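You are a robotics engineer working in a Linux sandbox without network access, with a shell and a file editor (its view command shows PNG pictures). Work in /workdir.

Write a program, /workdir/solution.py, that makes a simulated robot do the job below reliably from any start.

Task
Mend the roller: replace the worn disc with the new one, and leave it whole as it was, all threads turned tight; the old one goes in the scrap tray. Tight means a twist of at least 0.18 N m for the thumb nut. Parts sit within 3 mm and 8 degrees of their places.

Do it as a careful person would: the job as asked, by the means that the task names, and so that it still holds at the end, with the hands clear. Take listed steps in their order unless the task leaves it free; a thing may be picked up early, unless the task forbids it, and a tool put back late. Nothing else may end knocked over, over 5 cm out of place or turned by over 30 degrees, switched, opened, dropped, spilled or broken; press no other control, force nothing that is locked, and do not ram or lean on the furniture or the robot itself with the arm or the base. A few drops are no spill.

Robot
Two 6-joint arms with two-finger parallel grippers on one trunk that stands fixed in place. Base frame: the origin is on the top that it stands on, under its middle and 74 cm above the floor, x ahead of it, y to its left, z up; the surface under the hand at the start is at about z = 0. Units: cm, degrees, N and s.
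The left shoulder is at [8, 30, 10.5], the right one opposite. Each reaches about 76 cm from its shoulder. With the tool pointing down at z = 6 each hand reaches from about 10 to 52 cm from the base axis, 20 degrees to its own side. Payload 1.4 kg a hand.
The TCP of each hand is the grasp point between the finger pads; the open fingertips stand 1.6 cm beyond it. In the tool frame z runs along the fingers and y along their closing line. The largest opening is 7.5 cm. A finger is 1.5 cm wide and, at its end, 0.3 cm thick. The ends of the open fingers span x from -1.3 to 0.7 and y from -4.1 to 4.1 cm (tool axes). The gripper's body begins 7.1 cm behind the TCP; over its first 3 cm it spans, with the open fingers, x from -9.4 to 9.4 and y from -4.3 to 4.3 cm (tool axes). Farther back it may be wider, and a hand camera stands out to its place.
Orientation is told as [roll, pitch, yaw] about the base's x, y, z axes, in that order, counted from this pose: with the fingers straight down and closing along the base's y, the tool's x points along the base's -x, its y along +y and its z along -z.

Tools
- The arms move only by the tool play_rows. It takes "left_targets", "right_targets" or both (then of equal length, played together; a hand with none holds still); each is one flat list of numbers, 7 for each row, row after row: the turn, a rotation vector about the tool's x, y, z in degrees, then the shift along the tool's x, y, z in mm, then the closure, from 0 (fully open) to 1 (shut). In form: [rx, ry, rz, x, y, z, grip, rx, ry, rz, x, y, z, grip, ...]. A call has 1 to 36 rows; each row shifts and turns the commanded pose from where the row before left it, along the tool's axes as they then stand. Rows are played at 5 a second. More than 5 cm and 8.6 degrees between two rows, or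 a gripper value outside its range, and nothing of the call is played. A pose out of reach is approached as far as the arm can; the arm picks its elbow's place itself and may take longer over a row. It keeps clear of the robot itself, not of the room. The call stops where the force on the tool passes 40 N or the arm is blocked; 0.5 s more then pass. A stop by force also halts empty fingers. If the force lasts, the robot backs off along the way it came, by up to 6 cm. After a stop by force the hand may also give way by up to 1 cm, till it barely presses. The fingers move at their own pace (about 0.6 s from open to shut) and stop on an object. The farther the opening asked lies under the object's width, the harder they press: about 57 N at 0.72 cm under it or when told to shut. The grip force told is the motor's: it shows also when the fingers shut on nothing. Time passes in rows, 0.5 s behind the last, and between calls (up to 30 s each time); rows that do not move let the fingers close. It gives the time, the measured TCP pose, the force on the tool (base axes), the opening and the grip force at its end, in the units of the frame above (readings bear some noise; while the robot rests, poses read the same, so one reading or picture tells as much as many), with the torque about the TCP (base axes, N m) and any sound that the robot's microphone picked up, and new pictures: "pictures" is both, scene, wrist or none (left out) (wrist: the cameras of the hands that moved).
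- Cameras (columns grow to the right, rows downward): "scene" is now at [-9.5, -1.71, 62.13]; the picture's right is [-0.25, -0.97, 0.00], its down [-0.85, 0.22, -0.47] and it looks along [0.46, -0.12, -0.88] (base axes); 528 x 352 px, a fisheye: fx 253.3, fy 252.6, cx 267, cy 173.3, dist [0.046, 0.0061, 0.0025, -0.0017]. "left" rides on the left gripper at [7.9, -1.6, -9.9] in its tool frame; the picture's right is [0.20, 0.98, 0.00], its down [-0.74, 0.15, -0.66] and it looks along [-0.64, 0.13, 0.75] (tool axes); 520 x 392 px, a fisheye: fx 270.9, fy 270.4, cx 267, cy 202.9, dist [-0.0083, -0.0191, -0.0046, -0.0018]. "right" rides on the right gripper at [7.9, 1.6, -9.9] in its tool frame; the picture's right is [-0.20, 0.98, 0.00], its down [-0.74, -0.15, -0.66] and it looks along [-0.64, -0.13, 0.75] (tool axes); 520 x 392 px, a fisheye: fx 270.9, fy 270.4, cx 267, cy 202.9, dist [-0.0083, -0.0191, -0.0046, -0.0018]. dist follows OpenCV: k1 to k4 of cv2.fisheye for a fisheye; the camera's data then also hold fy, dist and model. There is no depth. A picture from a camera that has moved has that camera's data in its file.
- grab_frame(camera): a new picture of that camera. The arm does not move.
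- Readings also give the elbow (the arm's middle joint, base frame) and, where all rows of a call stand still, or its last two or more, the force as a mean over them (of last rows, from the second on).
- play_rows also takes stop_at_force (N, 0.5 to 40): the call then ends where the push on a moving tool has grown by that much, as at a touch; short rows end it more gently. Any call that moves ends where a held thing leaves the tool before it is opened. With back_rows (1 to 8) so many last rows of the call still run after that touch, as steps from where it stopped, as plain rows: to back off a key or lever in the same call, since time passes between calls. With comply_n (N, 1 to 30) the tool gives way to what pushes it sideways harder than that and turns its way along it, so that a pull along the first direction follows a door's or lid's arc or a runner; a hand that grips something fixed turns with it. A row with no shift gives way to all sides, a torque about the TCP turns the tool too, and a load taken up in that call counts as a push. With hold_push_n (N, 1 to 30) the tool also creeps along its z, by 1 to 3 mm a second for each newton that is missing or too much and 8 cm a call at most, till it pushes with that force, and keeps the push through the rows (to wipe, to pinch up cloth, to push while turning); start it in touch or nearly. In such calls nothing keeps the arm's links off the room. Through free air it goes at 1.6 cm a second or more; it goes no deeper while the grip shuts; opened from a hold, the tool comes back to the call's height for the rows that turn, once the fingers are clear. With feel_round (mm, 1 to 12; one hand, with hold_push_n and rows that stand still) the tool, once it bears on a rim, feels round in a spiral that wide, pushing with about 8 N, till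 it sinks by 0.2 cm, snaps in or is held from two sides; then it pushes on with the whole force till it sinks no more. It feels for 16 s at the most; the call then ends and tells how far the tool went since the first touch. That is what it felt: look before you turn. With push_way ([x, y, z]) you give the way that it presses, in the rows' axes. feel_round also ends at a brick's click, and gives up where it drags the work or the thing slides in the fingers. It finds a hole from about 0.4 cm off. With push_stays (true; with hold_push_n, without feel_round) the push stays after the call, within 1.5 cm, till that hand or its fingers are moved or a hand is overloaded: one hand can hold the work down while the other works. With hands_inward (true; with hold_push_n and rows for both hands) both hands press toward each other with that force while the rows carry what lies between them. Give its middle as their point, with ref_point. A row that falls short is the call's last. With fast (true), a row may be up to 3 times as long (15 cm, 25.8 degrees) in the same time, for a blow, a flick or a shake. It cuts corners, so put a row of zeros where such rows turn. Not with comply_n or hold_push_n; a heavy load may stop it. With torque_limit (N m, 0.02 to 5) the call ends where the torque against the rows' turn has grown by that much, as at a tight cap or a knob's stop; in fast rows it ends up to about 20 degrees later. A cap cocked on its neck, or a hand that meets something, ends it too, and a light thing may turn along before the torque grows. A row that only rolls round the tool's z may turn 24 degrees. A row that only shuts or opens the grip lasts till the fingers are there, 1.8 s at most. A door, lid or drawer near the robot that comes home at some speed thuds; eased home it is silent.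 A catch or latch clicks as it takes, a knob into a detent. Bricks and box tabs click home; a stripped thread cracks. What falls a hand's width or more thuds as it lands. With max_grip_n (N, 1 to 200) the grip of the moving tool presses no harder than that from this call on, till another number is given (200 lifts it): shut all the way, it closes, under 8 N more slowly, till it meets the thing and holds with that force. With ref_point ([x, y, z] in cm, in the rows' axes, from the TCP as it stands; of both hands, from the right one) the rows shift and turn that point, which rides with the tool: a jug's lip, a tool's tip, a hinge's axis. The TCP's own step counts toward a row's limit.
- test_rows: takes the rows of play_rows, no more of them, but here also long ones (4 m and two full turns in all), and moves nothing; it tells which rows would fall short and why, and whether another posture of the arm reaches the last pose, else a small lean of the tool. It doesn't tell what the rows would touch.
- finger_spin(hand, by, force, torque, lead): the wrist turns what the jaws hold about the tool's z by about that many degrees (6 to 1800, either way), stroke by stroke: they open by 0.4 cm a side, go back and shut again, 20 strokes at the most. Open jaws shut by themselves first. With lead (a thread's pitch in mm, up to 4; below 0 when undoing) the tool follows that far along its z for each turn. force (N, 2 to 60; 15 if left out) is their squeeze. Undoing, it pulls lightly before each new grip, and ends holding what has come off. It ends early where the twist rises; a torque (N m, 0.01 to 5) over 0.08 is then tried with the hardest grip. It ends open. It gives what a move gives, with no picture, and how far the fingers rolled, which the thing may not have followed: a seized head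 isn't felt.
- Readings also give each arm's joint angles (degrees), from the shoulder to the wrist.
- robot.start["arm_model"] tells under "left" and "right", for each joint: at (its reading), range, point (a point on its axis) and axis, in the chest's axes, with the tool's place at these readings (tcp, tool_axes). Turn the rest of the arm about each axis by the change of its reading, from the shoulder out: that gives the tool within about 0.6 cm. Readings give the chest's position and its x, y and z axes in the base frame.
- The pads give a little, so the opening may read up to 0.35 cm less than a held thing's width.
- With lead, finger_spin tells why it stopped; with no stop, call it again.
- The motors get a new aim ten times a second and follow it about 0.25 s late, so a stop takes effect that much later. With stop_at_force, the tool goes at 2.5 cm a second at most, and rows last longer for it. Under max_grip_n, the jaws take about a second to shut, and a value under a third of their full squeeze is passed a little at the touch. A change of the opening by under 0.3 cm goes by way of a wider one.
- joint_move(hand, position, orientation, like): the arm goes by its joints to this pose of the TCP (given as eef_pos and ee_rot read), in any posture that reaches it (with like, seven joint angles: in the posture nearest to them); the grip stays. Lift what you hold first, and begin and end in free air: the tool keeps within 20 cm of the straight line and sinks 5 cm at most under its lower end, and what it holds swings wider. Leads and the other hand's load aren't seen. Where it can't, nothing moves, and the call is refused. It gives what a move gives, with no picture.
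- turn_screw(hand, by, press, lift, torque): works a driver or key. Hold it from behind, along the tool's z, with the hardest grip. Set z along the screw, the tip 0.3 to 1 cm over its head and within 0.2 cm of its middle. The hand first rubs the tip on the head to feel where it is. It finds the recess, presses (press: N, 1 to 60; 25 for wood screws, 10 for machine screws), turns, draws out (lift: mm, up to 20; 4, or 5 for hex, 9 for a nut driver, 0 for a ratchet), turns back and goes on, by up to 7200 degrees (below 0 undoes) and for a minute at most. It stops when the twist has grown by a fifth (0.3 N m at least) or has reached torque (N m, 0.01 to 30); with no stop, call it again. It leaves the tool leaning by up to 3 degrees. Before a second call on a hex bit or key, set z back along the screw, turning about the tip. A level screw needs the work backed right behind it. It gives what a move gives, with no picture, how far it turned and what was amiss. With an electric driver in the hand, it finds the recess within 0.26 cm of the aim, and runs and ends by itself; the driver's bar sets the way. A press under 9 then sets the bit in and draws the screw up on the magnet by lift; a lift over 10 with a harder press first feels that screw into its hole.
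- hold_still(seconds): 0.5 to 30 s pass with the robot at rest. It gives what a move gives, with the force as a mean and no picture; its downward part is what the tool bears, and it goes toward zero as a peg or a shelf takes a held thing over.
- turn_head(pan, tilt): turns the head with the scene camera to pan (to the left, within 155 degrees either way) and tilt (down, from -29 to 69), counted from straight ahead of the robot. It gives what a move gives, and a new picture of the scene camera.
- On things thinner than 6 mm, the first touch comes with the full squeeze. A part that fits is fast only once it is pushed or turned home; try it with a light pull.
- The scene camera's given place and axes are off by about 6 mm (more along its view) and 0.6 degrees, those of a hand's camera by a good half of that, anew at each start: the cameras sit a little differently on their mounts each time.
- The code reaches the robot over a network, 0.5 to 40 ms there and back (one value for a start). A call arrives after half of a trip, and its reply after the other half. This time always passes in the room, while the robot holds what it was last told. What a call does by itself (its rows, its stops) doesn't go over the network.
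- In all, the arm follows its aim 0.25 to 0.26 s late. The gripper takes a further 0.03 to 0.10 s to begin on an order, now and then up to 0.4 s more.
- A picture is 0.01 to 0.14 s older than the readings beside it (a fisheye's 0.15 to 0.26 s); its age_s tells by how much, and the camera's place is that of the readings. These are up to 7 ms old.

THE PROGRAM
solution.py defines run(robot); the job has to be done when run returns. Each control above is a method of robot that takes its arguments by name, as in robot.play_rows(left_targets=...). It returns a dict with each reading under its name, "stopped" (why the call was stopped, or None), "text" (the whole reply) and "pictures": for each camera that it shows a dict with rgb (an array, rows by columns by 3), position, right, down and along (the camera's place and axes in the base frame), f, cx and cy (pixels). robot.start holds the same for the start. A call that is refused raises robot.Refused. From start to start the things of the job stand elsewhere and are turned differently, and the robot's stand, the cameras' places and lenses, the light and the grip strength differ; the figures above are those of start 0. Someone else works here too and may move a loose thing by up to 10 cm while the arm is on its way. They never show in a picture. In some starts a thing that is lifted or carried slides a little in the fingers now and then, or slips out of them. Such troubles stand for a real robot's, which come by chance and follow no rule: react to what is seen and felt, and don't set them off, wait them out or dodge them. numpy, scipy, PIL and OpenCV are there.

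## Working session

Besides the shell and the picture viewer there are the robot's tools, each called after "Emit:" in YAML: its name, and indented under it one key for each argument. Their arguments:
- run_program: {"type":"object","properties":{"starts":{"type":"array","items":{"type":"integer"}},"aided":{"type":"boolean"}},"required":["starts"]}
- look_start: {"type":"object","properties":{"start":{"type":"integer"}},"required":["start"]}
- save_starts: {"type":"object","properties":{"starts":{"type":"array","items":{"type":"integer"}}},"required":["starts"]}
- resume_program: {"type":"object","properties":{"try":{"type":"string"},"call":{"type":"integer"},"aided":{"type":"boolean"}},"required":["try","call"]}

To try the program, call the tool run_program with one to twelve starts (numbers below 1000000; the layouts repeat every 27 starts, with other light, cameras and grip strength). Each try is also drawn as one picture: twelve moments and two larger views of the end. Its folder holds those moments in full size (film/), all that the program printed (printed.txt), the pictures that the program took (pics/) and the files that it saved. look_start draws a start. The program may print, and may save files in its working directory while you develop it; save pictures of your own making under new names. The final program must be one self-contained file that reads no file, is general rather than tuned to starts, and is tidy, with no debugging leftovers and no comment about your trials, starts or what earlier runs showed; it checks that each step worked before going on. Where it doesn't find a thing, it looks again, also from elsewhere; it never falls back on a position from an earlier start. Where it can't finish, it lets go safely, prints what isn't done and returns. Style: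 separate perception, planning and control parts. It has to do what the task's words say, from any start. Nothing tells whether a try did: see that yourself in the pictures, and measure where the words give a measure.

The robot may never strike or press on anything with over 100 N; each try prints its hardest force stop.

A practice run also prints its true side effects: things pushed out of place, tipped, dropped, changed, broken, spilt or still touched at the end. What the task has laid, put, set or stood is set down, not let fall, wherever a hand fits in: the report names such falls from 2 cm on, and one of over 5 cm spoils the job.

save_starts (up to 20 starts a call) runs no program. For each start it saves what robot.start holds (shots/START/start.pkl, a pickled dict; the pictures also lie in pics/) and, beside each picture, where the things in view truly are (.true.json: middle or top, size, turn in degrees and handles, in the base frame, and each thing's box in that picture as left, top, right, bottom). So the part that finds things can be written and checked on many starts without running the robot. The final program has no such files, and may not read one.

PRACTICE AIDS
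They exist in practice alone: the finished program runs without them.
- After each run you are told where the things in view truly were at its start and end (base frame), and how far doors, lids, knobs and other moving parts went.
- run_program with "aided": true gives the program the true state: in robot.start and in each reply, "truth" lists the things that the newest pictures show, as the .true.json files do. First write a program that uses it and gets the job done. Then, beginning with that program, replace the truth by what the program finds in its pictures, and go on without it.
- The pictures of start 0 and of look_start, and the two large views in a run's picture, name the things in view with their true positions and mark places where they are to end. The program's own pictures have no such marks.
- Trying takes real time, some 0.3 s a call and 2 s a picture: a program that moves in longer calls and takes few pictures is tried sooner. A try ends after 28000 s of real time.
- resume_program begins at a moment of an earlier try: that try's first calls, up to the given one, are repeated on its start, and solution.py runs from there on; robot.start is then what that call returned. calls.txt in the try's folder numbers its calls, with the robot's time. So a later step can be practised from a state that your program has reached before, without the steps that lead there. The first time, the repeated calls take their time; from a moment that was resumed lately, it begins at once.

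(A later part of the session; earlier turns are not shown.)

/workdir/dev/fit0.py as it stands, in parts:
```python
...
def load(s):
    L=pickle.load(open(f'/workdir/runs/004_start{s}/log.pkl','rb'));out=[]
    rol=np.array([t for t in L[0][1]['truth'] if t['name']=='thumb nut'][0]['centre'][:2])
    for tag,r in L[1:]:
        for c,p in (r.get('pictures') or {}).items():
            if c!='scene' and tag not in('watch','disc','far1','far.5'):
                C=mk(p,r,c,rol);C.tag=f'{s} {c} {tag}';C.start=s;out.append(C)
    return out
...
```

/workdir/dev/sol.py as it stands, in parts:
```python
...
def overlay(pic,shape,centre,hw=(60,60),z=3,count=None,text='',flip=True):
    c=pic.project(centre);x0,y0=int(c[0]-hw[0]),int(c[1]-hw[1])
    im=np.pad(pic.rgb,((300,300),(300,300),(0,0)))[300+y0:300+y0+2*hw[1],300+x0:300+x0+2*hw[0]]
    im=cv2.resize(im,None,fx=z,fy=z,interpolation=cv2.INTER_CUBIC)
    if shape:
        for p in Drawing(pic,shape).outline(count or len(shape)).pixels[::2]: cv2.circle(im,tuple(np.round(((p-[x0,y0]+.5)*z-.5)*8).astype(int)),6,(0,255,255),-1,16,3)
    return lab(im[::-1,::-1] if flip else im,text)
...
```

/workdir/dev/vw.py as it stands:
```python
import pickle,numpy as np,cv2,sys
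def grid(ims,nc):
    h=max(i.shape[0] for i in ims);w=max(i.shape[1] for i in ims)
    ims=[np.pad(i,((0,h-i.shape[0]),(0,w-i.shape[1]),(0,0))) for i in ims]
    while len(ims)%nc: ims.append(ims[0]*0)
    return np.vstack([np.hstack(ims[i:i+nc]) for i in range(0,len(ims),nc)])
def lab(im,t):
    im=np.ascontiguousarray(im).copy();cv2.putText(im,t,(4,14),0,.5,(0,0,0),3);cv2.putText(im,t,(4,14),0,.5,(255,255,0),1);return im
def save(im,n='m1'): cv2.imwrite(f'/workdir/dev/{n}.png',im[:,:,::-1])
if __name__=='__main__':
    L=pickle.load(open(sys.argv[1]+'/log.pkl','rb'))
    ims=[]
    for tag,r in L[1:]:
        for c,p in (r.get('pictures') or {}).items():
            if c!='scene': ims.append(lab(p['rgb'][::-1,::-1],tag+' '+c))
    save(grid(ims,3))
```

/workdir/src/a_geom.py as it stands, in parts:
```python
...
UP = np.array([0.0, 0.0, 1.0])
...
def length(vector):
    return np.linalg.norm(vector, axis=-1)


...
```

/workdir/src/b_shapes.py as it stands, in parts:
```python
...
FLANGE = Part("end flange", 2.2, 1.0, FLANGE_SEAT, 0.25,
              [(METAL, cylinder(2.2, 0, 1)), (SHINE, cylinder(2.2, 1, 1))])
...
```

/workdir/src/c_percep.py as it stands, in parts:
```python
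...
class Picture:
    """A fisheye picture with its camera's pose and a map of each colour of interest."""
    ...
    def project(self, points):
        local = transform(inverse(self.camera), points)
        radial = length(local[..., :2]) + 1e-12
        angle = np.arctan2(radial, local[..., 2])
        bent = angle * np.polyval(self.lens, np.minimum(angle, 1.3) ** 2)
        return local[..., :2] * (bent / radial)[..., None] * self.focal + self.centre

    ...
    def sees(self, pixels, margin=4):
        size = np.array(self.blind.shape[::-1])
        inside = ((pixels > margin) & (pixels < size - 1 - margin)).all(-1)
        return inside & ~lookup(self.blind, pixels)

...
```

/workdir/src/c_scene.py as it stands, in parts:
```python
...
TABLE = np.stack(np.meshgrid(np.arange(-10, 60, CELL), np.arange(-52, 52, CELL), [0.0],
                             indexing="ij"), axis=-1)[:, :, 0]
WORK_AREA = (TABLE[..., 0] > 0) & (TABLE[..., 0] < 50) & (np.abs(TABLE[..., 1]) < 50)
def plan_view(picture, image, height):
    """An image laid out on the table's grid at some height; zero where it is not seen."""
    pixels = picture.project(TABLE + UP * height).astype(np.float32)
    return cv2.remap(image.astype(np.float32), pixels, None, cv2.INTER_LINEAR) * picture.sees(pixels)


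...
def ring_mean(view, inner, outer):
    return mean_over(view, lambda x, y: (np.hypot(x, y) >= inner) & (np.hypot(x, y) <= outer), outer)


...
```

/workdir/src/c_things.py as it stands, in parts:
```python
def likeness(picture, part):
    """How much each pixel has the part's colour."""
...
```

```bash
cd /workdir/src; cat -n f_job.py | sed -n 291,530p; cd ../dev; cat ed.py sol.py dr.sh ln.sh pics.py dg.py
```

```text
   291	        for _ in range(ATTEMPTS):
   292	            way = bench.plan_parking(arm.model, arm.load, arm.in_hand)
   293	            if way is None:
   294	                break
   295	            self.travel(arm, shifted(setting_down(arm.load, arm.in_hand, *way), HOVER * UP))
   296	            near = length(TABLE - way[0]) < arm.load.radius + 2
   297	            in_the_way = clutter_view(self.look_at_table(arm)) & near
   298	            note('clutter', in_the_way.sum())  #DEV
   299	            if in_the_way.sum() * CELL ** 2 < 1:
   300	                return self.stand_on(arm, *way)
   301	            bench.clutter |= in_the_way
   302	        raise Trouble(f"there is no room to put down the {arm.load.name}")
   303	
   304	    def put_in_tray(self, arm):
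   305	        bench = self.bench
   306	        for _ in range(ATTEMPTS):
   307	            way = bench.plan_scrapping(arm.model, arm.in_hand)
   308	            if way is None:
   309	                return self.park(arm)
   310	            self.travel(arm, shifted(setting_down(arm.load, arm.in_hand, *way), HOVER * UP))
   311	            expected, tray = bench.tray, fit_tray(self.look_at_table(arm), bench.tray)
   312	            if tray is None:
   313	                tray = next((found for found in map(find_tray, self.overviews())
   314	                             if found is not None), None)
   315	            if tray is None:
   316	                break
   317	            bench.tray = tray
   318	            if self.working is arm and length(twist_between(expected, tray) * [1, 1, 0, 0, 0, 7]) < 2:
   319	                return self.stand_on(arm, tray[:3, 3] + TRAY_FLOOR * UP, way[1])
   320	        raise Trouble("the scrap tray was not found again")
   321	
   322	    def thread_on(self, arm):
   323	        """Get the held part over the stud's tip; False if it first needs a better grip."""
   324	        bench, part = self.bench, arm.load
   325	        yaw = bench.mounting_yaw(part, arm.in_hand, arm.model.facing(bench.on_axis()))
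   326	
   327	        def above_tip(lift, aside=(0, 0, 0)):
   328	            point = bench.on_axis(STUD_TOP + lift) + turn(UP * yaw * DEG) @ aside
   329	            return carrying(arm.in_hand, point, yaw)
   330	
   331	        def in_reach():
   332	            tool = above_tip(1.5)
   333	            return tilt_of(tool) > 180 - LEAN_AHEAD and arm.model.solve(tool)[1] > 1
   334	
   335	        if not in_reach():
   336	            return False
   337	        self.travel(arm, above_tip(1.5))
   338	        for aside in PROBES:
   339	            if not any(self.sight_load(arm, above_tip(1.5, (-back, 0, 0))) for back in (0, 2, 5)):
   340	                break
   341	            yaw = bench.mounting_yaw(part, arm.in_hand, yaw)
   342	            if not in_reach():
   343	                break
   344	            arm.move(above_tip(1.2, aside), above_tip(0.7, aside))
   345	            arm.sink(above_tip(-0.4, aside), 0.15, steer=True)
   346	            note('probe', aside, arm.held[2, 3])  #DEV
   347	            if arm.held[2, 3] < STUD_TOP - 0.3:
   348	                return True
   349	            arm.move(above_tip(1.5))
   350	        return False
   351	
   352	    def slide_down(self, arm, height):
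   353	        """Lower the held part on the shaft, turning it to and fro where it catches."""
   354	        yaw = arm.yaw
   355	        for twist in (6, 12, 35, 0):
   356	            arm.sink(carrying(arm.in_hand, self.bench.on_axis(height - 0.5), yaw), 0.3, steer=False)
   357	            if arm.held[2, 3] < height + 0.4:
   358	                break
   359	            pressing = self.bench.on_axis(arm.held[2, 3] - 0.4)
   360	            arm.move(*[carrying(arm.in_hand, pressing, yaw + angle) for angle in (twist, -twist, 0)],
   361	                     turn_step=2, torque_limit=0.25)
   362	
   363	    # ---- the nut
   364	
   365	    def nut_grip(self, arm):
   366	        """How the fingers hold the nut on the stud: high enough not to drag the flange round."""
   367	        lean = self.bench.lean_at_roller(arm.model, NUT)
   368	        return inverse(hand_pose((NUT.tip_height + 0.25) * UP, 0, lean))
   369	
   370	    def stroke_angle(self, arm):
   371	        return wrap(arm.yaw - arm.model.facing(self.bench.on_axis()))
   372	
   373	    def swing(self, arm, heights, angles, **options):
   374	        """Turn the hand about the shaft, with the nut's place in it at the given heights."""
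   375	        facing = arm.model.facing(self.bench.on_axis())
   376	        count = int(abs(angles[1] - angles[0]) / options.get("turn_step", 8) / 0.9) + 2
   377	        return arm.move(*[carrying(arm.in_hand, self.bench.on_axis(height), facing + angle)
   378	                          for height, angle in zip(np.linspace(*heights, count),
   379	                                                   np.linspace(*angles, count))][1:], **options)
   380	
   381	    def regrip_nut(self, arm, height, angle, grip_force, look):
   382	        """Swing the open hand to angle and shut the fingers on the nut."""
   383	        self.swing(arm, (height, height), (self.stroke_angle(arm), angle), fast=True, turn_step=24)
   384	        if look:
   385	            self.look(arm, unsure=NUT)
   386	            arm.settle(carrying(arm.in_hand, self.bench.on_axis(height), arm.yaw))
   387	        arm.set_opening(0, max_grip_n=grip_force)
   388	        if abs(arm.opening - 2 * NUT.radius) > 0.5:
   389	            raise Slip("the fingers did not find the thumb nut on the stud")
   390	
   391	    def let_go_of_nut(self, arm, height):
   392	        unstrained = arm.as_read(carrying(arm.in_hand, self.bench.on_axis(height), arm.yaw))
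   393	        arm.load, arm.in_hand = None, self.nut_grip(arm)
   394	        arm.play([unstrained] * 2, [1.0, arm.closure_for(NUT.opening)], max_grip_n=FIRM_GRIP)
   395	
   396	    def unscrew(self, arm):
   397	        """Undo the nut stroke by stroke, pulling lightly, until it comes away."""
   398	        bench, half = self.bench, STROKE / 2
   399	        height, arm.in_hand = bench.mounted[NUT], self.nut_grip(arm)
   400	        grip = carrying(arm.in_hand, bench.on_axis(height), arm.model.facing(bench.on_axis()))
   401	        self.reach_over_shaft(arm, NUT, grip, CLEAR_OF_STUD - height)
   402	        for stroke in range(30):
   403	            self.regrip_nut(arm, height, -half, FIRM_GRIP, look=stroke % 8 == 0)
   404	            before = arm.tool
   405	            self.swing(arm, (height, height + 0.8), (-half, half), **(BRISK if stroke else {}))
   406	            note('rise', stroke, arm.tool[2, 3] - before[2, 3])  #DEV
   407	            if arm.tool[2, 3] - before[2, 3] > 0.2:
   408	                self.swing(arm, (height + 0.8, height + 1.4), (half, half - 4))
   409	            if arm.tool[2, 3] - before[2, 3] > 0.6:
   410	                arm.load, arm.in_hand = NUT, inverse(before) @ bench.on_shaft(height)
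   411	                self.swing(arm, (height + 1.4, CLEAR_OF_STUD), (half, 0))
   412	                return
   413	            height = min(height + PITCH * STROKE / 360, THREAD_START + 0.2)
   414	            self.let_go_of_nut(arm, height)
   415	        raise Trouble("the thumb nut does not come off")
   416	
   417	    def screw_down(self, arm):
   418	        """Run the nut down with a light grip, the last part by feel; True once it is tight."""
   419	        half, height, running = STROKE / 2, THREAD_START, True
   420	        for stroke in range(24):
   421	            first, tight = self.stroke_angle(arm), False
   422	            if running:
   423	                aim = height - 0.3 if stroke < 3 else height  # pressing makes the thread take
   424	                free = self.swing(arm, (aim, aim), (first, -half), max_grip_n=LIGHT_GRIP,
   425	                                  torque_limit=0.2, **(BRISK if stroke else GENTLE))
   426	            else:
   427	                free, tight = True, self.tighten(arm, height)
   428	            height = max(height - PITCH * (first - self.stroke_angle(arm)) / 360, NUT.seat)
   429	            note('stroke', stroke, free, self.stroke_angle(arm), height, _pp(arm.held))  #DEV
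   430	            self.let_go_of_nut(arm, height)
   431	            if tight:
   432	                return True
   433	            running = free and height > NUT.seat + PITCH * (STROKE + 20) / 360
   434	            self.regrip_nut(arm, height, half, LIGHT_GRIP if running else FIRM_GRIP,
   435	                            look=stroke % 6 == 0 or not running)
   436	        self.let_go_of_nut(arm, height)
   437	        return False
   438	
   439	    def tighten(self, arm, height):
   440	        """One stroke in small steps, with the torque read at rest; True once it is enough."""
   441	        for angle in np.arange(STROKE / 2, -STROKE / 2, -3):
   442	            self.swing(arm, (height, height), (angle, angle - 3), rest=2)
   443	            note('tighten', angle, arm.torque[2], _tp(arm.tool))  #DEV
   444	            if arm.torque[2] > TIGHT:
   445	                return True
   446	        return False
   447	
   448	    # ---- the steps
   449	
   450	    def persist(self, part, attempt):
   451	        """Repeat an attempt on a part until it has worked, finding the part again after a slip."""
   452	        for _ in range(ATTEMPTS):
   453	            try:
   454	                if attempt(part):
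   455	                    return
   456	            except Slip as slip:
   457	                print(slip)
   458	                arm = self.working
   459	                arm.set_opening(part.opening)
   460	                self.travel(arm, self.bench.top_view(arm.model))
   461	                self.sight_on_shaft(arm, part)
   462	        raise Trouble(f"the {part.name} did not get to its place")
   463	
   464	    def set_aside(self, part):
   465	        self.park(self.take(part))
   466	        return True
   467	
   468	    def scrap(self, part):
   469	        arm = self.take(part)
   470	        self.put_in_tray(arm)
   471	        return self.sight(arm, part) is not None and self.bench.in_tray(part)
   472	
   473	    def mount(self, part):
   474	        if part is not NUT and self.bench.mounted.get(part) == part.seat:
   475	            return True
   476	        arm, secure = self.take(part), True
   477	        if not self.thread_on(arm):
   478	            self.park(arm)
   479	            return False
   480	        if part is NUT:
   481	            self.slide_down(arm, THREAD_START)
   482	            secure = self.screw_down(arm)
   483	        else:
   484	            self.slide_down(arm, part.seat)
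   485	            arm.release()
   486	        arm.rise(STUD_TOP + 3.5 - arm.tool[2, 3])
   487	        return self.sight_on_shaft(arm, part) and secure
   488	
   489	    def steps(self):
   490	        return [("find the things", self.prepare)] + [
   491	            (f"{words} the {part.name}", partial(self.persist, part, attempt))
   492	            for words, part, attempt in (
   493	                ("take off", NUT, self.set_aside), ("take off", FLANGE, self.set_aside),
   494	                ("scrap", WORN_DISC, self.scrap), ("fit", NEW_DISC, self.mount),
   495	                ("fit", FLANGE, self.mount), ("fit and tighten", NUT, self.mount))
   496	        ] + [("move the hands clear", self.withdraw)]
   497	
   498	    def give_up(self):
   499	        """Put down what is held, open the fingers and move the hands clear."""
   500	        for arm in self.arms.values():
   501	            with suppress(Trouble, self.robot.Refused):
   502	                if arm.load:
   503	                    self.park(arm)
   504	                if arm is self.working:
   505	                    arm.set_opening(arm.FULL_OPENING)
   506	                    arm.rise(3)
   507	                    self.withdraw()
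   508	
   509	
   510	def run(robot):
   511	    job = Job(robot)
   512	    job, first = (job, 0) if robot.start['time'] == 0 else restore(robot)  #DEV
   513	    steps = job.steps()
   514	    for index, (_, step) in enumerate(steps):
   515	        if index < first: continue  #DEV
   516	        try:
   517	            step()
   518	            checkpoint(job, index + 1)  #DEV
   519	        except (Trouble, robot.Refused) as trouble:
   520	            note('TROUBLE', _tb.format_exc())  #DEV
   521	            job.give_up()
   522	            print(f"Stopped: {trouble}. Not done:", "; ".join(name for name, _ in steps[index:]))
   523	            return
   524	    print("The roller is mended, its nut is tight, and the worn disc is in the scrap tray.")
   525	    return job  #DEV
def sub(f,a,b,n=1):
    s=open('/workdir/src/'+f).read(); assert s.count(a)>=1,(f,a); open('/workdir/src/'+f,'w').write(s.replace(a,b) if n==0 else s.replace(a,b,n))
def cut(f,a,b,new):
    s=open('/workdir/src/'+f).read(); i=s.index(a); j=s.index(b,i); open('/workdir/src/'+f,'w').write(s[:i]+new+s[j:])
# offline import of the dev build's parts
import sys,glob,pickle,json;sys.path.insert(0,'/workdir/dev')
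from vw import *
import os
for f in ['a_geom','b_shapes']+[os.path.basename(x)[:-3] for x in sorted(glob.glob('/workdir/src/c_*.py'))]+['d_plan','e_arm']+['f_job']*os.path.exists('/workdir/src/f_job.py'): exec(compile(open(f'/workdir/src/{f}.py').read(),f'/workdir/src/{f}.py','exec'))
np.set_printoptions(precision=2,suppress=True,linewidth=220)
NOTES=[];VERB=[0]
def note(*a):
    NOTES.append(a)
    if VERB[0]: print(*[('%.2f'%x if isinstance(x,(float,np.floating)) else x) for x in a])
def _pp(T): return np.r_[T[:3, 3], Rotation.from_matrix(T[:3, :3]).as_euler('xyz', degrees=True)]
def _tp(T): return np.r_[T[:3, 3], Rotation.from_matrix(T[:3, :3] @ TOOL_DOWN).as_euler('xyz', degrees=True)]
pp,tp=_pp,_tp
def shot(s): return pickle.load(open(f'/workdir/shots/{s}/start.pkl','rb')),json.load(open(f'/workdir/shots/{s}/pics/000_scene.true.json'))['things']
def overlay(pic,shape,centre,hw=(60,60),z=3,count=None,text='',flip=True):
    c=pic.project(centre);x0,y0=int(c[0]-hw[0]),int(c[1]-hw[1])
    im=np.pad(pic.rgb,((300,300),(300,300),(0,0)))[300+y0:300+y0+2*hw[1],300+x0:300+x0+2*hw[0]]
    im=cv2.resize(im,None,fx=z,fy=z,interpolation=cv2.INTER_CUBIC)
    if shape:
        for p in Drawing(pic,shape).outline(count or len(shape)).pixels[::2]: cv2.circle(im,tuple(np.round(((p-[x0,y0]+.5)*z-.5)*8).astype(int)),6,(0,255,255),-1,16,3)
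    return lab(im[::-1,::-1] if flip else im,text)
def looks(run):
    """(index, picture, info, truth poses in the program's frame)"""
    L=pickle.load(open(f'/workdir/runs/{run}/log.pkl','rb'));C=pickle.load(open(f'/workdir/runs/{run}/cams.pkl','rb'))
    rol=[t for t in shot(int(run.split('start')[1].split('_')[0])%27)[1] if t['name']=='thumb nut'][0]['centre']
    for i,c in C.items():
        p=Picture(L[i][2]['pictures'][c['side']]);p.camera=c['mount'];p.cover(finger_shape(c['opening'])+[(DARK,box(1.9,7,-7.5,-7.1))],3);p.camera=c['camera']
        W=c['stand']@inverse(upright(rol));T={}
        for t in L[i][2].get('truth') or []:
            if 'centre' not in t or t['name']=='nylon spacer' or (t['name']=='disc' and t['centre'][2] in(6.0,8.8) and t['yaw']==-90): continue
            T['new disc' if t['name']=='disc' else t['name']]=W@upright(t['centre'],t['centre'][2]-{'disc':1,'worn disc':1,'thumb nut':.9,'end flange':.5}.get(t['name'],t['centre'][2]),t['yaw']+90)
        yield i,p,c,T
#!/bin/bash
# dr.sh RUNGLOB: drops and where they landed
for d in /workdir/runs/$1; do echo "== $(basename $d): $(tail -1 $d/printed.txt | cut -c1-70) calls $(tail -1 $d/notes.txt | sed 's/\].*//')"
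python3 - $d <<'PY'
import re,sys
t=open(sys.argv[1]+'/notes.txt').read()
D=list(re.finditer(r'\[(\d+)\] DROP ([a-z ]+) \[',t))
for m,nx in zip(D,D[1:]+[None]):
    seg=t[m.end():nx.start() if nx else None];n=m.group(2)
    seg=seg.split('CHECKPOINT')[0]
    tr=re.search(r'TRUTH %s (\[.*\]) (\S+) (\S+)'%n.replace('new ',''),seg)
    print('  ',m.group(1),n.split()[n[0] in 'te'],tr and tr.group(1)+' t'+tr.group(3),'seen',' '.join('%.0f'%float(x) for x in re.findall(r'FOUND %s \S+ \[.*\] (\S+)'%n,seg)),'| picks',' '.join('%.1f'%float(x) for x in re.findall(r'\] pick .* (\S+)\n',seg)))
PY
done
#!/bin/bash
# ln.sh RUN FROM TO [exclude]
awk -v a=$2 -v b=$3 '{ if (match($0,/^\[[0-9]+\]/)) n=substr($0,2,RLENGTH-2)+0; if (n>=a && n<=b) print }' /workdir/runs/$1/notes.txt | grep -vE "${4:-XXXX}" | cut -c1-250 | sed 's/np.float64//g; s/array//g; s/  \. play_r//; s/  */ /g'
# pics.py run ncols scale idx...
from sol import *
L=pickle.load(open('/workdir/runs/'+sys.argv[1]+'/log.pkl','rb'))
idx=[int(a) for a in sys.argv[4:]] or [i for i,l in enumerate(L) if i and l[2].get('pictures')]
if len(idx)==1 and idx[0]<0: idx=[i for i,l in enumerate(L) if i>=-idx[0] and l[2].get('pictures')]
ims=[]
for i in idx:
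    for c,p in L[i][2]['pictures'].items():
        im=p['rgb'] if c=='scene' else p['rgb'][::-1,::-1]
        ims.append(lab(cv2.resize(im,None,fx=float(sys.argv[3]),fy=float(sys.argv[3]),interpolation=cv2.INTER_AREA if float(sys.argv[3])<1 else cv2.INTER_CUBIC),'%d %s'%(i,c)))
save(grid(ims,int(sys.argv[2])));print(idx)
# dg.py GLOB: digest of runs
import sys,glob,re,pickle,numpy as np
for d in sorted(glob.glob('/workdir/runs/'+sys.argv[1]),key=lambda d:int(d.split('start')[1].split('_')[0])):
    t=open(d+'/notes.txt').read()
    reg=[(int(a),float(b)) for a,b in re.findall(r'register (\d+) (\S+)',t)]
    bad=sum(1 for a,b in reg if a<60 or b<.5)
    F=[np.abs(eval(x)).max() for x in re.findall(r' F (\[[^\]]*\])',t)]
    ti=[float(x) for x in re.findall(r'tighten \S+ (\S+)',t)]
    st=re.findall(r'stroke (\d+) (\w+) (\S+) (\S+) \[ *\S+ +\S+ +(\S+)',t)
    print(d.split('start')[1],'reg bad %d/%d'%(bad,len(reg)),'probes',len(re.findall('probe ',t)),'held',len(re.findall(r'\] held',t)),'found min',min(re.findall(r'FOUND [a-z ]+ (\S+)',t) or ['-']),'n',t.count('FOUND'),
      'route',min([float(x) for x in re.findall(r'route \d+ (\S+)',t)]),'pick',min([float(x) for x in re.findall(r'\] pick .* (\S+)\n',t)] or [9]),'Fmax %.0f'%max(F),'tight',ti[-3:],len(ti),'free max %.2f'%max(ti[:-3] or [0]),st and (st[-1][0],st[-1][2]),'zmin',st and min(float(s[4]) for s in st),'stops',len(re.findall('stopped in|out of reach',t)),set(re.findall(r'heard: (\w+)',t)))
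```

```bash
cd /workdir/dev; cat t_fl.py t_fl2.py; ls -la fl.pkl; ./dr.sh '018_*'
```

```text
# pictures in which a loose flange is in view, with the program's masks
from sol import *
import re,io
class Dummy: pass
def loadjob(d):
    f=sorted(glob.glob(d+'/ck_*.pkl'))[0];key,n,index,data=pickle.load(open(f,'rb'))
    class U(pickle.Unpickler):
        def persistent_load(s,i): return Dummy() if i=='robot' else globals()[i]
    return U(io.BytesIO(data)).load()
out=[]
for d in sorted(glob.glob('/workdir/runs/01[23568]_*')):
    run=os.path.basename(d);t=open(d+'/notes.txt').read()
    idx=sorted({int(x) for x in re.findall(r'\[(\d+)\] blob ',t)});L=pickle.load(open(d+'/log.pkl','rb'));C=pickle.load(open(d+'/cams.pkl','rb'))
    job=loadjob(d);K={k[0]:k for k in looks(run)}
    rol=[t for t in L[0][2]['truth'] if t['name']=='thumb nut'][0]['centre'];W=job.bench.stand@inverse(upright(rol))
    fl=None
    for i,l in enumerate(L):
        r=l[2]
        for s,a in job.arms.items():
            if s+'_joint angles' in r: a._take(r)
        if i not in idx: continue
        fl=[x for x in r.get('truth') or [] if x['name']=='end flange']
        if not fl or fl[0]['centre'][2]>4: continue
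        if 'scene' in r['pictures']: p=Picture(r['pictures']['scene']);own=None
        else:
            p=K[i][1];own=job.arms[C[i]['side']]
            if C[i]['tool'][2,3]<12.5: continue
        raw=copy(p);p=job.cover_fixtures(copy(p),own)
        out.append((run,i,own is None,dict(r['pictures']['scene' if own is None else own.side]),p.camera,raw.blind,p.blind,transform(W,fl[0]['centre']),fl[0]['tilt'],job.bench.stand,job.bench.tray))
pickle.dump(out,open('fl.pkl','wb'));print(len(out),sum(o[2] for o in out))
from sol import *
D=pickle.load(open('fl.pkl','rb'));R=[]
for run,i,head,data,cam,b0,b1,c,tilt,stand,tray in D:
    p=Picture(data);p.camera=cam;p.blind=b1
    view=plan_view(p,likeness(p,FLANGE),.6);tint=ring_mean(view,.5,2)-np.maximum(ring_mean(view,2.7,4.2),0)
    g=plan_view(p,p.balanced.mean(2),1.0);seen=g>0
    face=ring_mean(g,.8,1.8);rough=np.sqrt(np.maximum(ring_mean(g*g,.8,1.8)-face**2,0))
    hole=(face-ring_mean(g,0,.3)-2*rough)*(ring_mean(seen.astype(np.float32),0,1.8)>.99)*(face>.6)
    near=length((TABLE-c)[...,:2])<2;far=WORK_AREA&(length((TABLE-c)[...,:2])>4)
    R.append((head,tilt%180,p.sees(p.project(c)),tint[near].max(initial=0),tint[far].max(),hole[near].max(initial=0),hole[far].max()))
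    if R[-1][2] and (R[-1][3]<max(.2,R[-1][4])): print(run,i,np.array(R[-1]),c)
R=np.array(R)
for h in (1,0):
    r=R[(R[:,0]==h)&(R[:,2]>0)&(R[:,1]<5)];print(h,len(r),(R[:,0]==h).sum());print(np.percentile(r[:,3:],[0,10,50,90,100],axis=0).T)
-rw-r--r-- 1 agent agent 114526623 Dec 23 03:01 fl.pkl
== 018_start0: Stopped: the thumb nut could not be picked up. Not done: fit and tight calls [411
   159 new [26.0, 3.0, 11.6] t0 seen  | picks 
   181 flange [35.5, -7.7, 0.5] t180 seen 0 0 0 | picks 1.5
   208 flange [29.4, 12.9, 0.5] t0 seen 0 0 0 | picks 1.2
   270 nut [21.6, -1.8, 1.7] t145 seen 67 0 0 | picks 1.4 1.1 1.4
   308 nut [32.6, 23.0, 0.9] t180 seen 180 180 0 180 0 180 180 2 180 0 180 0 180 180 0 180 4 180 180 0 | picks 1.9 1.0 1.6 0.9 1.7 1.0 1.6 1.0 1.6 0.9 1.7 1.0 1.7 1.0 1.8 1.0
== 018_start10: Stopped: the end flange was not found within reach. Not done: fit the  calls [278
   159 new [31.0, 8.0, 11.6] t0 seen  | picks 
   181 flange [35.9, -17.2, 0.5] t180 seen 0 0 1 | picks 5.0
   207 flange [39.9, 15.7, 0.5] t0 seen  | picks 2.0 -1.0 0.2 0.6 1.3 3.0
== 018_start11: Stopped: the end flange was not found within reach. Not done: fit the  calls [383
   164 new [49.6, 23.1, 2.8] t90 seen 89 90 91 89 90 89 89 89 89 89 0 1 2 | picks 4.5 2.9 2.6 2.8 2.6 2.9 3.5
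   242 new [26.0, 3.0, 11.6] t0 seen  | picks 
   263 flange [19.3, -5.1, 0.5] t180 seen 1 1 1 | picks 1.3
   291 flange [25.6, 62.8, 2.2] t90 seen  | picks 1.6 0.6 4.5 2.5 2.0 2.1 4.5 2.1 -2.7
== 018_start2: Stopped: the end flange was not found within reach. Not done: fit the  calls [454
   159 new [31.0, -2.0, 11.6] t0 seen  | picks 
   189 flange [38.2, -10.1, 0.5] t0 seen 0 0 0 | picks 0.6
   216 flange [23.9, -8.4, 1.4] t155 seen 11 13 20 | picks 2.4 0.8 0.9 0.7 0.6 1.4 1.4 -2.1 4.1 3.3 7.5 4.4
== 018_start4: The roller is mended, its nut is tight, and the worn disc is in the sc calls [541
   163 new [31.0, -7.0, 11.6] t0 seen  | picks 
   184 flange [42.4, -13.6, 0.5] t180 seen 0 0 0 0 0 0 | picks 0.3 0.8 1.1 1.8
   249 flange [42.7, -4.3, 0.5] t180 seen 0 0 0 | picks 0.3 1.2 0.4
   324 nut [31.0, -7.0, 15.2] t0 seen  | picks 
   379 nut [40.3, -13.6, 0.9] t0 seen 0 0 0 | picks 0.7
== 018_start6: Stopped: the thumb nut could not be picked up. Not done: fit and tight calls [349
   166 new [31.0, 8.0, 11.6] t0 seen  | picks 
   187 flange [31.0, 8.0, 13.1] t0 seen  | picks 
   207 nut [42.0, -5.9, 0.9] t180 seen 180 180 180 180 90 90 90 90 90 90 90 90 90 90 90 90 90 90 90 90 90 90 90 90 90 90 90 90 90 90 | picks 1.8 0.8 2.5 2.8 2.4 2.7 2.3 2.7 2.4 2.8 2.5 2.7 2.4 2.7 2.4 2.7 2.4 2.7
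== 018_start8: Stopped: the end flange could not be picked up. Not done: fit the end  calls [496
   165 new [24.5, 9.5, 1.7] t15 seen 15 15 15 | picks 0.7
   194 new [18.2, -10.9, 2.3] t148 seen 31 31 32 | picks 1.6
   265 flange [20.1, 2.8, 14.9] t86 seen  | picks 
   273 flange [18.1, 10.5, 0.8] t7 seen 0 7 7 7 7 7 7 7 7 7 7 7 7 7 7 7 7 7 7 7 7 7 7 7 7 7 7 7 7 7 7 7 7 7 7 7 7 7 7 7 7 7 7 7 7 7 7 7 | picks 1.8 1.7 1.8 1.8 1.7 1.7 1.7 1.7 1.7 1.7 1.7 1.7 1.7 1.8 1.7 1.7
== 018_start9: Stopped: the end flange was not found within reach. Not done: fit the  calls [354
   191 new [23.9, -8.9, 1.6] t14 seen 14 14 | picks 1.5
   220 new [21.0, -2.0, 11.6] t0 seen  | picks 
   242 flange [25.2, 6.2, 0.5] t180 seen 0 | picks 1.0
   270 flange [21.9, -1.9, 15.0] t93 seen  | picks 2.0 0.2 0.1 -0.0 -1.0 1.3 -1.8 3.2 2.1 -4.0
```

```bash
cd /workdir/dev; cat > t_fl3.py <<'E'
from sol import *
D=pickle.load(open('fl.pkl','rb'));R=[]
for run,i,head,data,cam,b0,b1,c,tilt,stand,tray in D:
    p=Picture(data);p.camera=cam;p.blind=b1
    view=plan_view(p,likeness(p,FLANGE),.6);tint=ring_mean(view,.5,2)-np.maximum(ring_mean(view,2.7,4.2),0)
    g=plan_view(p,p.balanced.mean(2),1.0)
    face=ring_mean(g,.8,1.8);rough=np.sqrt(np.maximum(ring_mean(g*g,.8,1.8)-face**2,0))
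    hole=np.maximum(face-ring_mean(g,0,.3)-2*rough,0)*(face>.6)*(g>0)
    near=length((TABLE-c)[...,:2])<2;far=WORK_AREA&(length((TABLE-c)[...,:2])>4)
    r=[head,tilt%180,p.sees(p.project(c))]
    for w in (0,1,2,3):
        s=tint+w*hole;r+=[s[near].max(initial=0),s[far].max()]
    R.append(r)
    if r[7]<max(.25,r[8]): print(run,i,np.array(r),c)
R=np.array(R)
for h in (1,0):
    r=R[(R[:,0]==h)&(R[:,2]>0)&(R[:,1]<5)];print(h,len(r),(R[:,0]==h).sum());print(np.percentile(r[:,3:],[0,10,50,90,100],axis=0).T)
    print([(r[:,3+2*k]>np.maximum(.2,r[:,4+2*k])).sum() for k in range(4)])
E
python3 t_fl3.py
```

```text
013_start3 196 [0.   0.   0.   0.12 0.02 0.12 0.02 0.12 0.02 0.12 0.02] [30.1   8.06  0.5 ]
013_start3 201 [0.   0.   0.   0.   0.32 0.   0.32 0.   0.32 0.   0.32] [30.1   8.06  0.5 ]
013_start3 205 [0.   0.   0.   0.   0.35 0.   0.35 0.   0.35 0.   0.35] [30.1   8.06  0.5 ]
013_start3 209 [0.   0.   0.   0.   0.05 0.   0.05 0.   0.05 0.   0.05] [30.1   8.06  0.5 ]
016_start3 182 [0.   0.   0.   0.07 0.02 0.07 0.02 0.07 0.02 0.07 0.02] [30.2   7.99  0.5 ]
016_start3 187 [0.   0.   0.   0.   0.35 0.   0.35 0.   0.35 0.   0.35] [30.2   7.99  0.5 ]
016_start3 191 [0.   0.   0.   0.   0.35 0.   0.35 0.   0.35 0.   0.35] [30.2   7.99  0.5 ]
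016_start3 195 [0.   0.   0.   0.   0.05 0.   0.05 0.   0.05 0.   0.05] [30.2   7.99  0.5 ]
018_start0 193 [1.   0.   1.   0.22 0.06 0.22 0.06 0.22 0.06 0.22 0.06] [34.83 -7.2   0.5 ]
018_start10 219 [1.   0.   1.   0.01 0.04 0.01 0.04 0.01 0.04 0.01 0.04] [39.93 15.47  0.5 ]
018_start10 220 [1.   0.   1.   0.04 0.06 0.04 0.06 0.04 0.06 0.04 0.06] [39.93 15.47  0.5 ]
018_start10 221 [1.   0.   1.   0.01 0.07 0.01 0.07 0.01 0.07 0.01 0.07] [39.93 15.47  0.5 ]
018_start10 223 [0.   0.   0.   0.   0.12 0.   0.12 0.   0.12 0.   0.12] [39.93 15.47  0.5 ]
018_start10 225 [0.   0.   1.   0.17 0.49 0.17 0.49 0.17 0.49 0.17 0.49] [39.93 15.47  0.5 ]
018_start10 234 [0.   0.   1.   0.01 0.17 0.01 0.17 0.01 0.17 0.01 0.17] [39.93 15.47  0.5 ]
018_start10 253 [0.   0.   1.   0.08 0.19 0.08 0.19 0.08 0.19 0.08 0.19] [39.93 15.47  0.5 ]
018_start10 255 [0.   0.   0.   0.   0.18 0.   0.18 0.   0.18 0.   0.18] [39.93 15.47  0.5 ]
018_start10 257 [0.   0.   0.   0.   0.09 0.   0.09 0.   0.09 0.   0.09] [39.93 15.47  0.5 ]
018_start10 259 [0.   0.   0.   0.   0.37 0.   0.37 0.   0.37 0.   0.37] [39.93 15.47  0.5 ]
018_start10 268 [0.   0.   1.   0.21 0.08 0.21 0.08 0.21 0.08 0.21 0.08] [39.93 15.47  0.5 ]
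018_start10 270 [0.  0.  0.  0.  0.2 0.  0.2 0.  0.2 0.  0.2] [39.93 15.47  0.5 ]
018_start11 303 [ 1.   90.    0.    0.    0.11  0.    0.11  0.    0.11  0.    0.11] [25.18 62.91  2.2 ]
018_start11 304 [ 1.   90.    0.    0.    0.08  0.    0.08  0.    0.08  0.    0.08] [25.18 62.91  2.2 ]
018_start11 305 [ 1.   90.    0.    0.    0.22  0.    0.22  0.    0.22  0.    0.22] [25.18 62.91  2.2 ]
018_start11 312 [ 0.   90.    0.    0.    0.27  0.    0.27  0.    0.27  0.    0.27] [25.18 62.91  2.2 ]
018_start11 319 [ 0.   90.    0.    0.    0.29  0.    0.29  0.    0.29  0.    0.29] [25.18 62.91  2.2 ]
018_start11 348 [ 0.  90.   1.   0.   0.6  0.   0.6  0.   0.6  0.   0.6] [25.18 62.91  2.2 ]
018_start11 358 [ 0.   90.    0.    0.    0.41  0.    0.41  0.    0.41  0.    0.41] [25.18 62.91  2.2 ]
018_start11 367 [ 0.   90.    0.    0.    0.36  0.    0.36  0.    0.36  0.    0.36] [25.18 62.91  2.2 ]
018_start4 196 [1.   0.   1.   0.23 0.23 0.23 0.23 0.23 0.23 0.23 0.23] [ 43.01 -13.1    0.5 ]
018_start4 203 [1.   0.   1.   0.14 0.05 0.14 0.05 0.14 0.05 0.14 0.05] [ 43.01 -13.1    0.5 ]
018_start4 204 [1.   0.   0.   0.16 0.28 0.16 0.28 0.16 0.28 0.16 0.28] [ 43.01 -13.1    0.5 ]
018_start4 261 [1.   0.   1.   0.16 0.27 0.16 0.27 0.16 0.27 0.16 0.27] [43.26 -3.8   0.5 ]
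018_start4 268 [1.   0.   0.   0.04 0.09 0.04 0.09 0.04 0.09 0.04 0.09] [43.26 -3.8   0.5 ]
018_start4 269 [1.   0.   1.   0.2  0.29 0.2  0.29 0.2  0.29 0.2  0.29] [43.26 -3.8   0.5 ]
018_start8 177 [1.   0.   0.   0.02 0.05 0.02 0.05 0.02 0.05 0.02 0.05] [20.36 45.94  0.5 ]
018_start8 206 [1.   0.   0.   0.03 0.09 0.03 0.09 0.03 0.09 0.03 0.09] [20.36 45.94  0.5 ]
018_start9 292 [ 1.   90.    1.    0.04  0.2   0.04  0.23  0.04  0.38  0.04  0.53] [13.91  4.15  2.2 ]
018_start9 293 [ 1.   90.    1.    0.    0.16  0.    0.16  0.    0.16  0.    0.16] [13.91  4.15  2.2 ]
018_start9 294 [ 1.   90.    1.    0.16  0.41  0.16  0.41  0.16  0.41  0.16  0.41] [13.91  4.15  2.2 ]
018_start9 301 [ 0.   90.    1.    0.23  0.29  0.23  0.29  0.23  0.29  0.23  0.29] [13.91  4.15  2.2 ]
018_start9 308 [ 0.   90.    1.    0.3   0.33  0.3   0.33  0.3   0.33  0.3   0.33] [13.91  4.15  2.2 ]
018_start9 317 [ 0.   90.    1.    0.16  0.39  0.16  0.39  0.16  0.39  0.16  0.39] [13.91  4.15  2.2 ]
018_start9 319 [ 0.   90.    0.    0.01  0.22  0.01  0.22  0.01  0.22  0.01  0.22] [13.91  4.15  2.2 ]
018_start9 326 [ 0.  90.   0.   0.   0.4  0.   0.4  0.   0.4  0.   0.4] [13.91  4.15  2.2 ]
018_start9 329 [ 0.  90.   0.   0.   0.1  0.   0.1  0.   0.1  0.   0.1] [13.91  4.15  2.2 ]
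018_start9 340 [ 0.   90.    1.    0.17  0.26  0.17  0.26  0.17  0.26  0.17  0.26] [13.91  4.15  2.2 ]
018_start9 349 [ 0.   90.    0.    0.    0.33  0.    0.33  0.    0.33  0.    0.33] [13.91  4.15  2.2 ]
018_start9 351 [ 0.   90.    0.    0.    0.28  0.    0.28  0.    0.28  0.    0.28] [13.91  4.15  2.2 ]
1 53 65
[[0.01 0.21 0.5  0.61 0.95]
 [0.04 0.05 0.18 0.27 0.29]
 [0.01 0.21 0.72 0.95 1.2 ]
 [0.04 0.05 0.18 0.27 0.29]
 [0.01 0.21 0.96 1.3  1.49]
 [0.04 0.05 0.18 0.28 0.39]
 [0.01 0.21 1.19 1.67 1.96]
 [0.04 0.05 0.18 0.28 0.54]]
[np.int64(46), np.int64(46), np.int64(46), np.int64(45)]
0 25 53
[[0.01 0.12 0.37 0.63 0.66]
 [0.05 0.1  0.19 0.39 0.49]
 [0.01 0.19 0.6  1.02 1.33]
 [0.05 0.1  0.19 0.39 0.49]
 [0.01 0.19 1.08 1.47 2.01]
 [0.05 0.1  0.19 0.45 0.54]
 [0.01 0.19 1.51 1.96 2.71]
 [0.05 0.1  0.19 0.45 0.76]]
[np.int64(21), np.int64(22), np.int64(22), np.int64(22)]
```

```bash
cd /workdir/dev; cat > t_fl4.py <<'E'
from sol import *
D=pickle.load(open('fl.pkl','rb'));ims=[]
want={('018_start10',k) for k in (219,221,225,234,253,268)}|{('018_start4',k) for k in (196,203,261,269)}|{('018_start9',k) for k in (292,294,301,308,317)}|{('018_start0',193)}
for run,i,head,data,cam,b0,b1,c,tilt,stand,tray in D:
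    if (run,i) not in want: continue
    p=Picture(data);p.camera=cam;p.blind=b1
    p.rgb=p.rgb.copy();e=cv2.morphologyEx(b1.astype(np.uint8),cv2.MORPH_GRADIENT,np.ones((2,2)))>0;p.rgb[e]=(255,0,255)
    ims.append(overlay(p,None,c,hw=(40,35),z=3,text='%s %d'%(run[9:],i),flip=not head))
save(grid(ims,4))
E
python3 t_fl4.py
```

```text
(no output)
```

View /workdir/dev/m1.png

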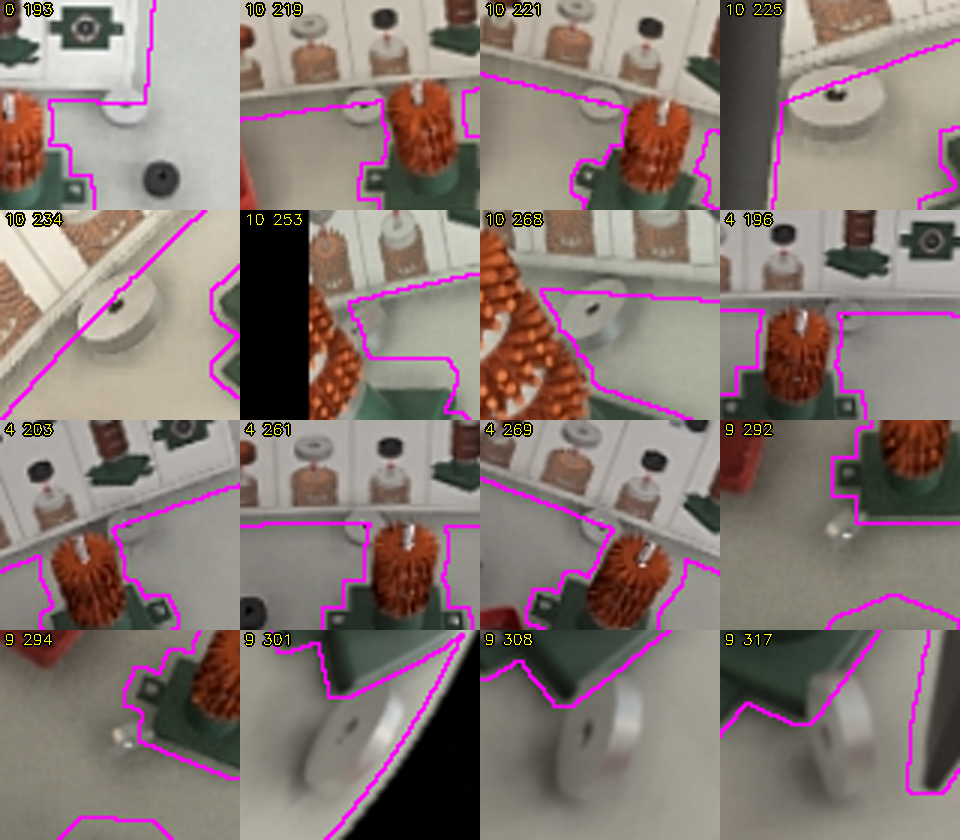

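```bash
cd /workdir/dev; cat > t_fl3.py <<'E'
from sol import *
D=pickle.load(open('fl.pkl','rb'));R=[]
def bore_contrast(picture):
    pixels = picture.project(TABLE + UP * FLANGE.height).astype(np.float32)
    grey = cv2.remap(picture.balanced.mean(2), pixels, None, cv2.INTER_LINEAR)
    face = ring_mean(grey, 0.8, 1.8)
    roughness = np.sqrt(np.maximum(ring_mean(grey ** 2, 0.8, 1.8) - face ** 2, 0))
    partly_seen = ring_mean(picture.sees(pixels).astype(np.float32), 0, 2.2) > 0.15
    return np.maximum(face - ring_mean(grey, 0, 0.3) - 2 * roughness, 0) * partly_seen*(face>.6)
for run,i,head,data,cam,b0,b1,c,tilt,stand,tray in D:
    p=Picture(data);p.camera=cam;p.blind=b1
    view=plan_view(p,likeness(p,FLANGE),.6);tint=ring_mean(view,.5,2)-np.maximum(ring_mean(view,2.7,4.2),0)
    hole=bore_contrast(p)
    near=length((TABLE-c)[...,:2])<2;far=WORK_AREA&(length((TABLE-c)[...,:2])>4)
    r=[head,tilt%180,p.sees(p.project(c))]
    for w in (0,1,2,3):
        s=tint+w*hole;r+=[s[near].max(initial=0),s[far].max()]
    R.append(r)
    if r[3]<max(.25,r[4]) and c[1]<50 and (r[2] or c[0]>34): print(run,i,np.array(r),c)
R=np.array(R)
for h in (1,0):
    r=R[(R[:,0]==h)&(R[:,2]>0)&(R[:,1]<5)];print(h,len(r),(R[:,0]==h).sum());print(np.percentile(r[:,3:],[0,10,50,90,100],axis=0).T)
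    print([(r[:,3+2*k]>np.maximum(.2,r[:,4+2*k])).sum() for k in range(4)])
E
python3 t_fl3.py
```

```text
016_start3 185 [0.   0.   1.   0.24 0.13 0.55 0.13 0.88 0.13 1.2  0.13] [30.2   7.99  0.5 ]
018_start0 193 [1.   0.   1.   0.22 0.06 0.4  0.06 0.59 0.12 0.78 0.19] [34.83 -7.2   0.5 ]
018_start10 219 [1.   0.   1.   0.01 0.04 0.22 0.04 0.45 0.09 0.67 0.2 ] [39.93 15.47  0.5 ]
018_start10 220 [1.   0.   1.   0.04 0.06 0.17 0.06 0.32 0.08 0.46 0.17] [39.93 15.47  0.5 ]
018_start10 221 [1.   0.   1.   0.01 0.07 0.18 0.07 0.36 0.1  0.54 0.19] [39.93 15.47  0.5 ]
018_start10 223 [0.   0.   0.   0.   0.12 0.   0.12 0.   0.12 0.   0.12] [39.93 15.47  0.5 ]
018_start10 225 [0.   0.   1.   0.17 0.49 0.7  0.49 1.27 0.49 1.83 0.49] [39.93 15.47  0.5 ]
018_start10 234 [0.   0.   1.   0.01 0.17 0.46 0.17 0.93 0.17 1.41 0.21] [39.93 15.47  0.5 ]
018_start10 236 [0.   0.   1.   0.08 0.29 0.59 0.29 1.15 0.29 1.71 0.29] [39.93 15.47  0.5 ]
018_start10 253 [0.   0.   1.   0.08 0.19 0.08 0.19 0.08 0.19 0.08 0.19] [39.93 15.47  0.5 ]
018_start10 255 [0.   0.   0.   0.   0.18 0.   0.18 0.   0.18 0.   0.18] [39.93 15.47  0.5 ]
018_start10 257 [0.   0.   0.   0.   0.09 0.   0.09 0.   0.09 0.   0.09] [39.93 15.47  0.5 ]
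018_start10 259 [0.   0.   0.   0.   0.37 0.   0.37 0.   0.37 0.   0.37] [39.93 15.47  0.5 ]
018_start10 268 [0.   0.   1.   0.21 0.08 0.53 0.08 0.86 0.08 1.19 0.08] [39.93 15.47  0.5 ]
018_start10 270 [0.  0.  0.  0.  0.2 0.  0.2 0.  0.2 0.  0.2] [39.93 15.47  0.5 ]
018_start4 196 [1.   0.   1.   0.23 0.23 0.35 0.23 0.47 0.23 0.6  0.23] [ 43.01 -13.1    0.5 ]
018_start4 203 [1.   0.   1.   0.14 0.05 0.24 0.05 0.34 0.05 0.44 0.06] [ 43.01 -13.1    0.5 ]
018_start4 204 [1.   0.   0.   0.16 0.28 0.33 0.28 0.5  0.28 0.67 0.28] [ 43.01 -13.1    0.5 ]
018_start4 261 [1.   0.   1.   0.16 0.27 0.23 0.27 0.3  0.27 0.38 0.27] [43.26 -3.8   0.5 ]
018_start4 268 [1.   0.   0.   0.04 0.09 0.04 0.09 0.04 0.09 0.04 0.09] [43.26 -3.8   0.5 ]
018_start4 269 [1.   0.   1.   0.2  0.29 0.39 0.29 0.58 0.29 0.77 0.29] [43.26 -3.8   0.5 ]
018_start9 292 [ 1.   90.    1.    0.04  0.2   0.04  0.23  0.04  0.38  0.04  0.53] [13.91  4.15  2.2 ]
018_start9 293 [ 1.   90.    1.    0.    0.16  0.    0.16  0.    0.16  0.    0.16] [13.91  4.15  2.2 ]
018_start9 294 [ 1.   90.    1.    0.16  0.41  0.16  0.41  0.16  0.41  0.16  0.41] [13.91  4.15  2.2 ]
018_start9 301 [ 0.   90.    1.    0.23  0.29  0.23  0.29  0.23  0.29  0.23  0.29] [13.91  4.15  2.2 ]
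018_start9 308 [ 0.   90.    1.    0.3   0.33  0.3   0.33  0.3   0.33  0.3   0.33] [13.91  4.15  2.2 ]
018_start9 317 [ 0.   90.    1.    0.16  0.39  0.16  0.39  0.16  0.39  0.16  0.39] [13.91  4.15  2.2 ]
018_start9 331 [ 0.   90.    1.    0.2   0.31  0.29  0.31  0.44  0.31  0.59  0.31] [13.91  4.15  2.2 ]
018_start9 340 [ 0.   90.    1.    0.17  0.26  0.17  0.26  0.17  0.26  0.17  0.26] [13.91  4.15  2.2 ]
1 53 65
[[0.01 0.21 0.5  0.61 0.95]
 [0.04 0.05 0.18 0.27 0.29]
 [0.17 0.36 0.74 0.95 1.2 ]
 [0.04 0.05 0.18 0.27 0.29]
 [0.3  0.49 1.   1.3  1.49]
 [0.05 0.08 0.18 0.28 0.39]
 [0.38 0.65 1.25 1.67 1.96]
 [0.05 0.09 0.19 0.28 0.54]]
[np.int64(46), np.int64(50), np.int64(53), np.int64(53)]
0 25 53
[[0.01 0.12 0.37 0.63 0.66]
 [0.05 0.1  0.19 0.39 0.49]
 [0.08 0.38 0.7  1.03 1.33]
 [0.05 0.1  0.19 0.39 0.49]
 [0.08 0.52 1.27 1.57 2.01]
 [0.05 0.1  0.19 0.45 0.54]
 [0.08 0.61 1.71 2.16 2.71]
 [0.05 0.11 0.2  0.45 0.76]]
[np.int64(21), np.int64(24), np.int64(24), np.int64(24)]
```

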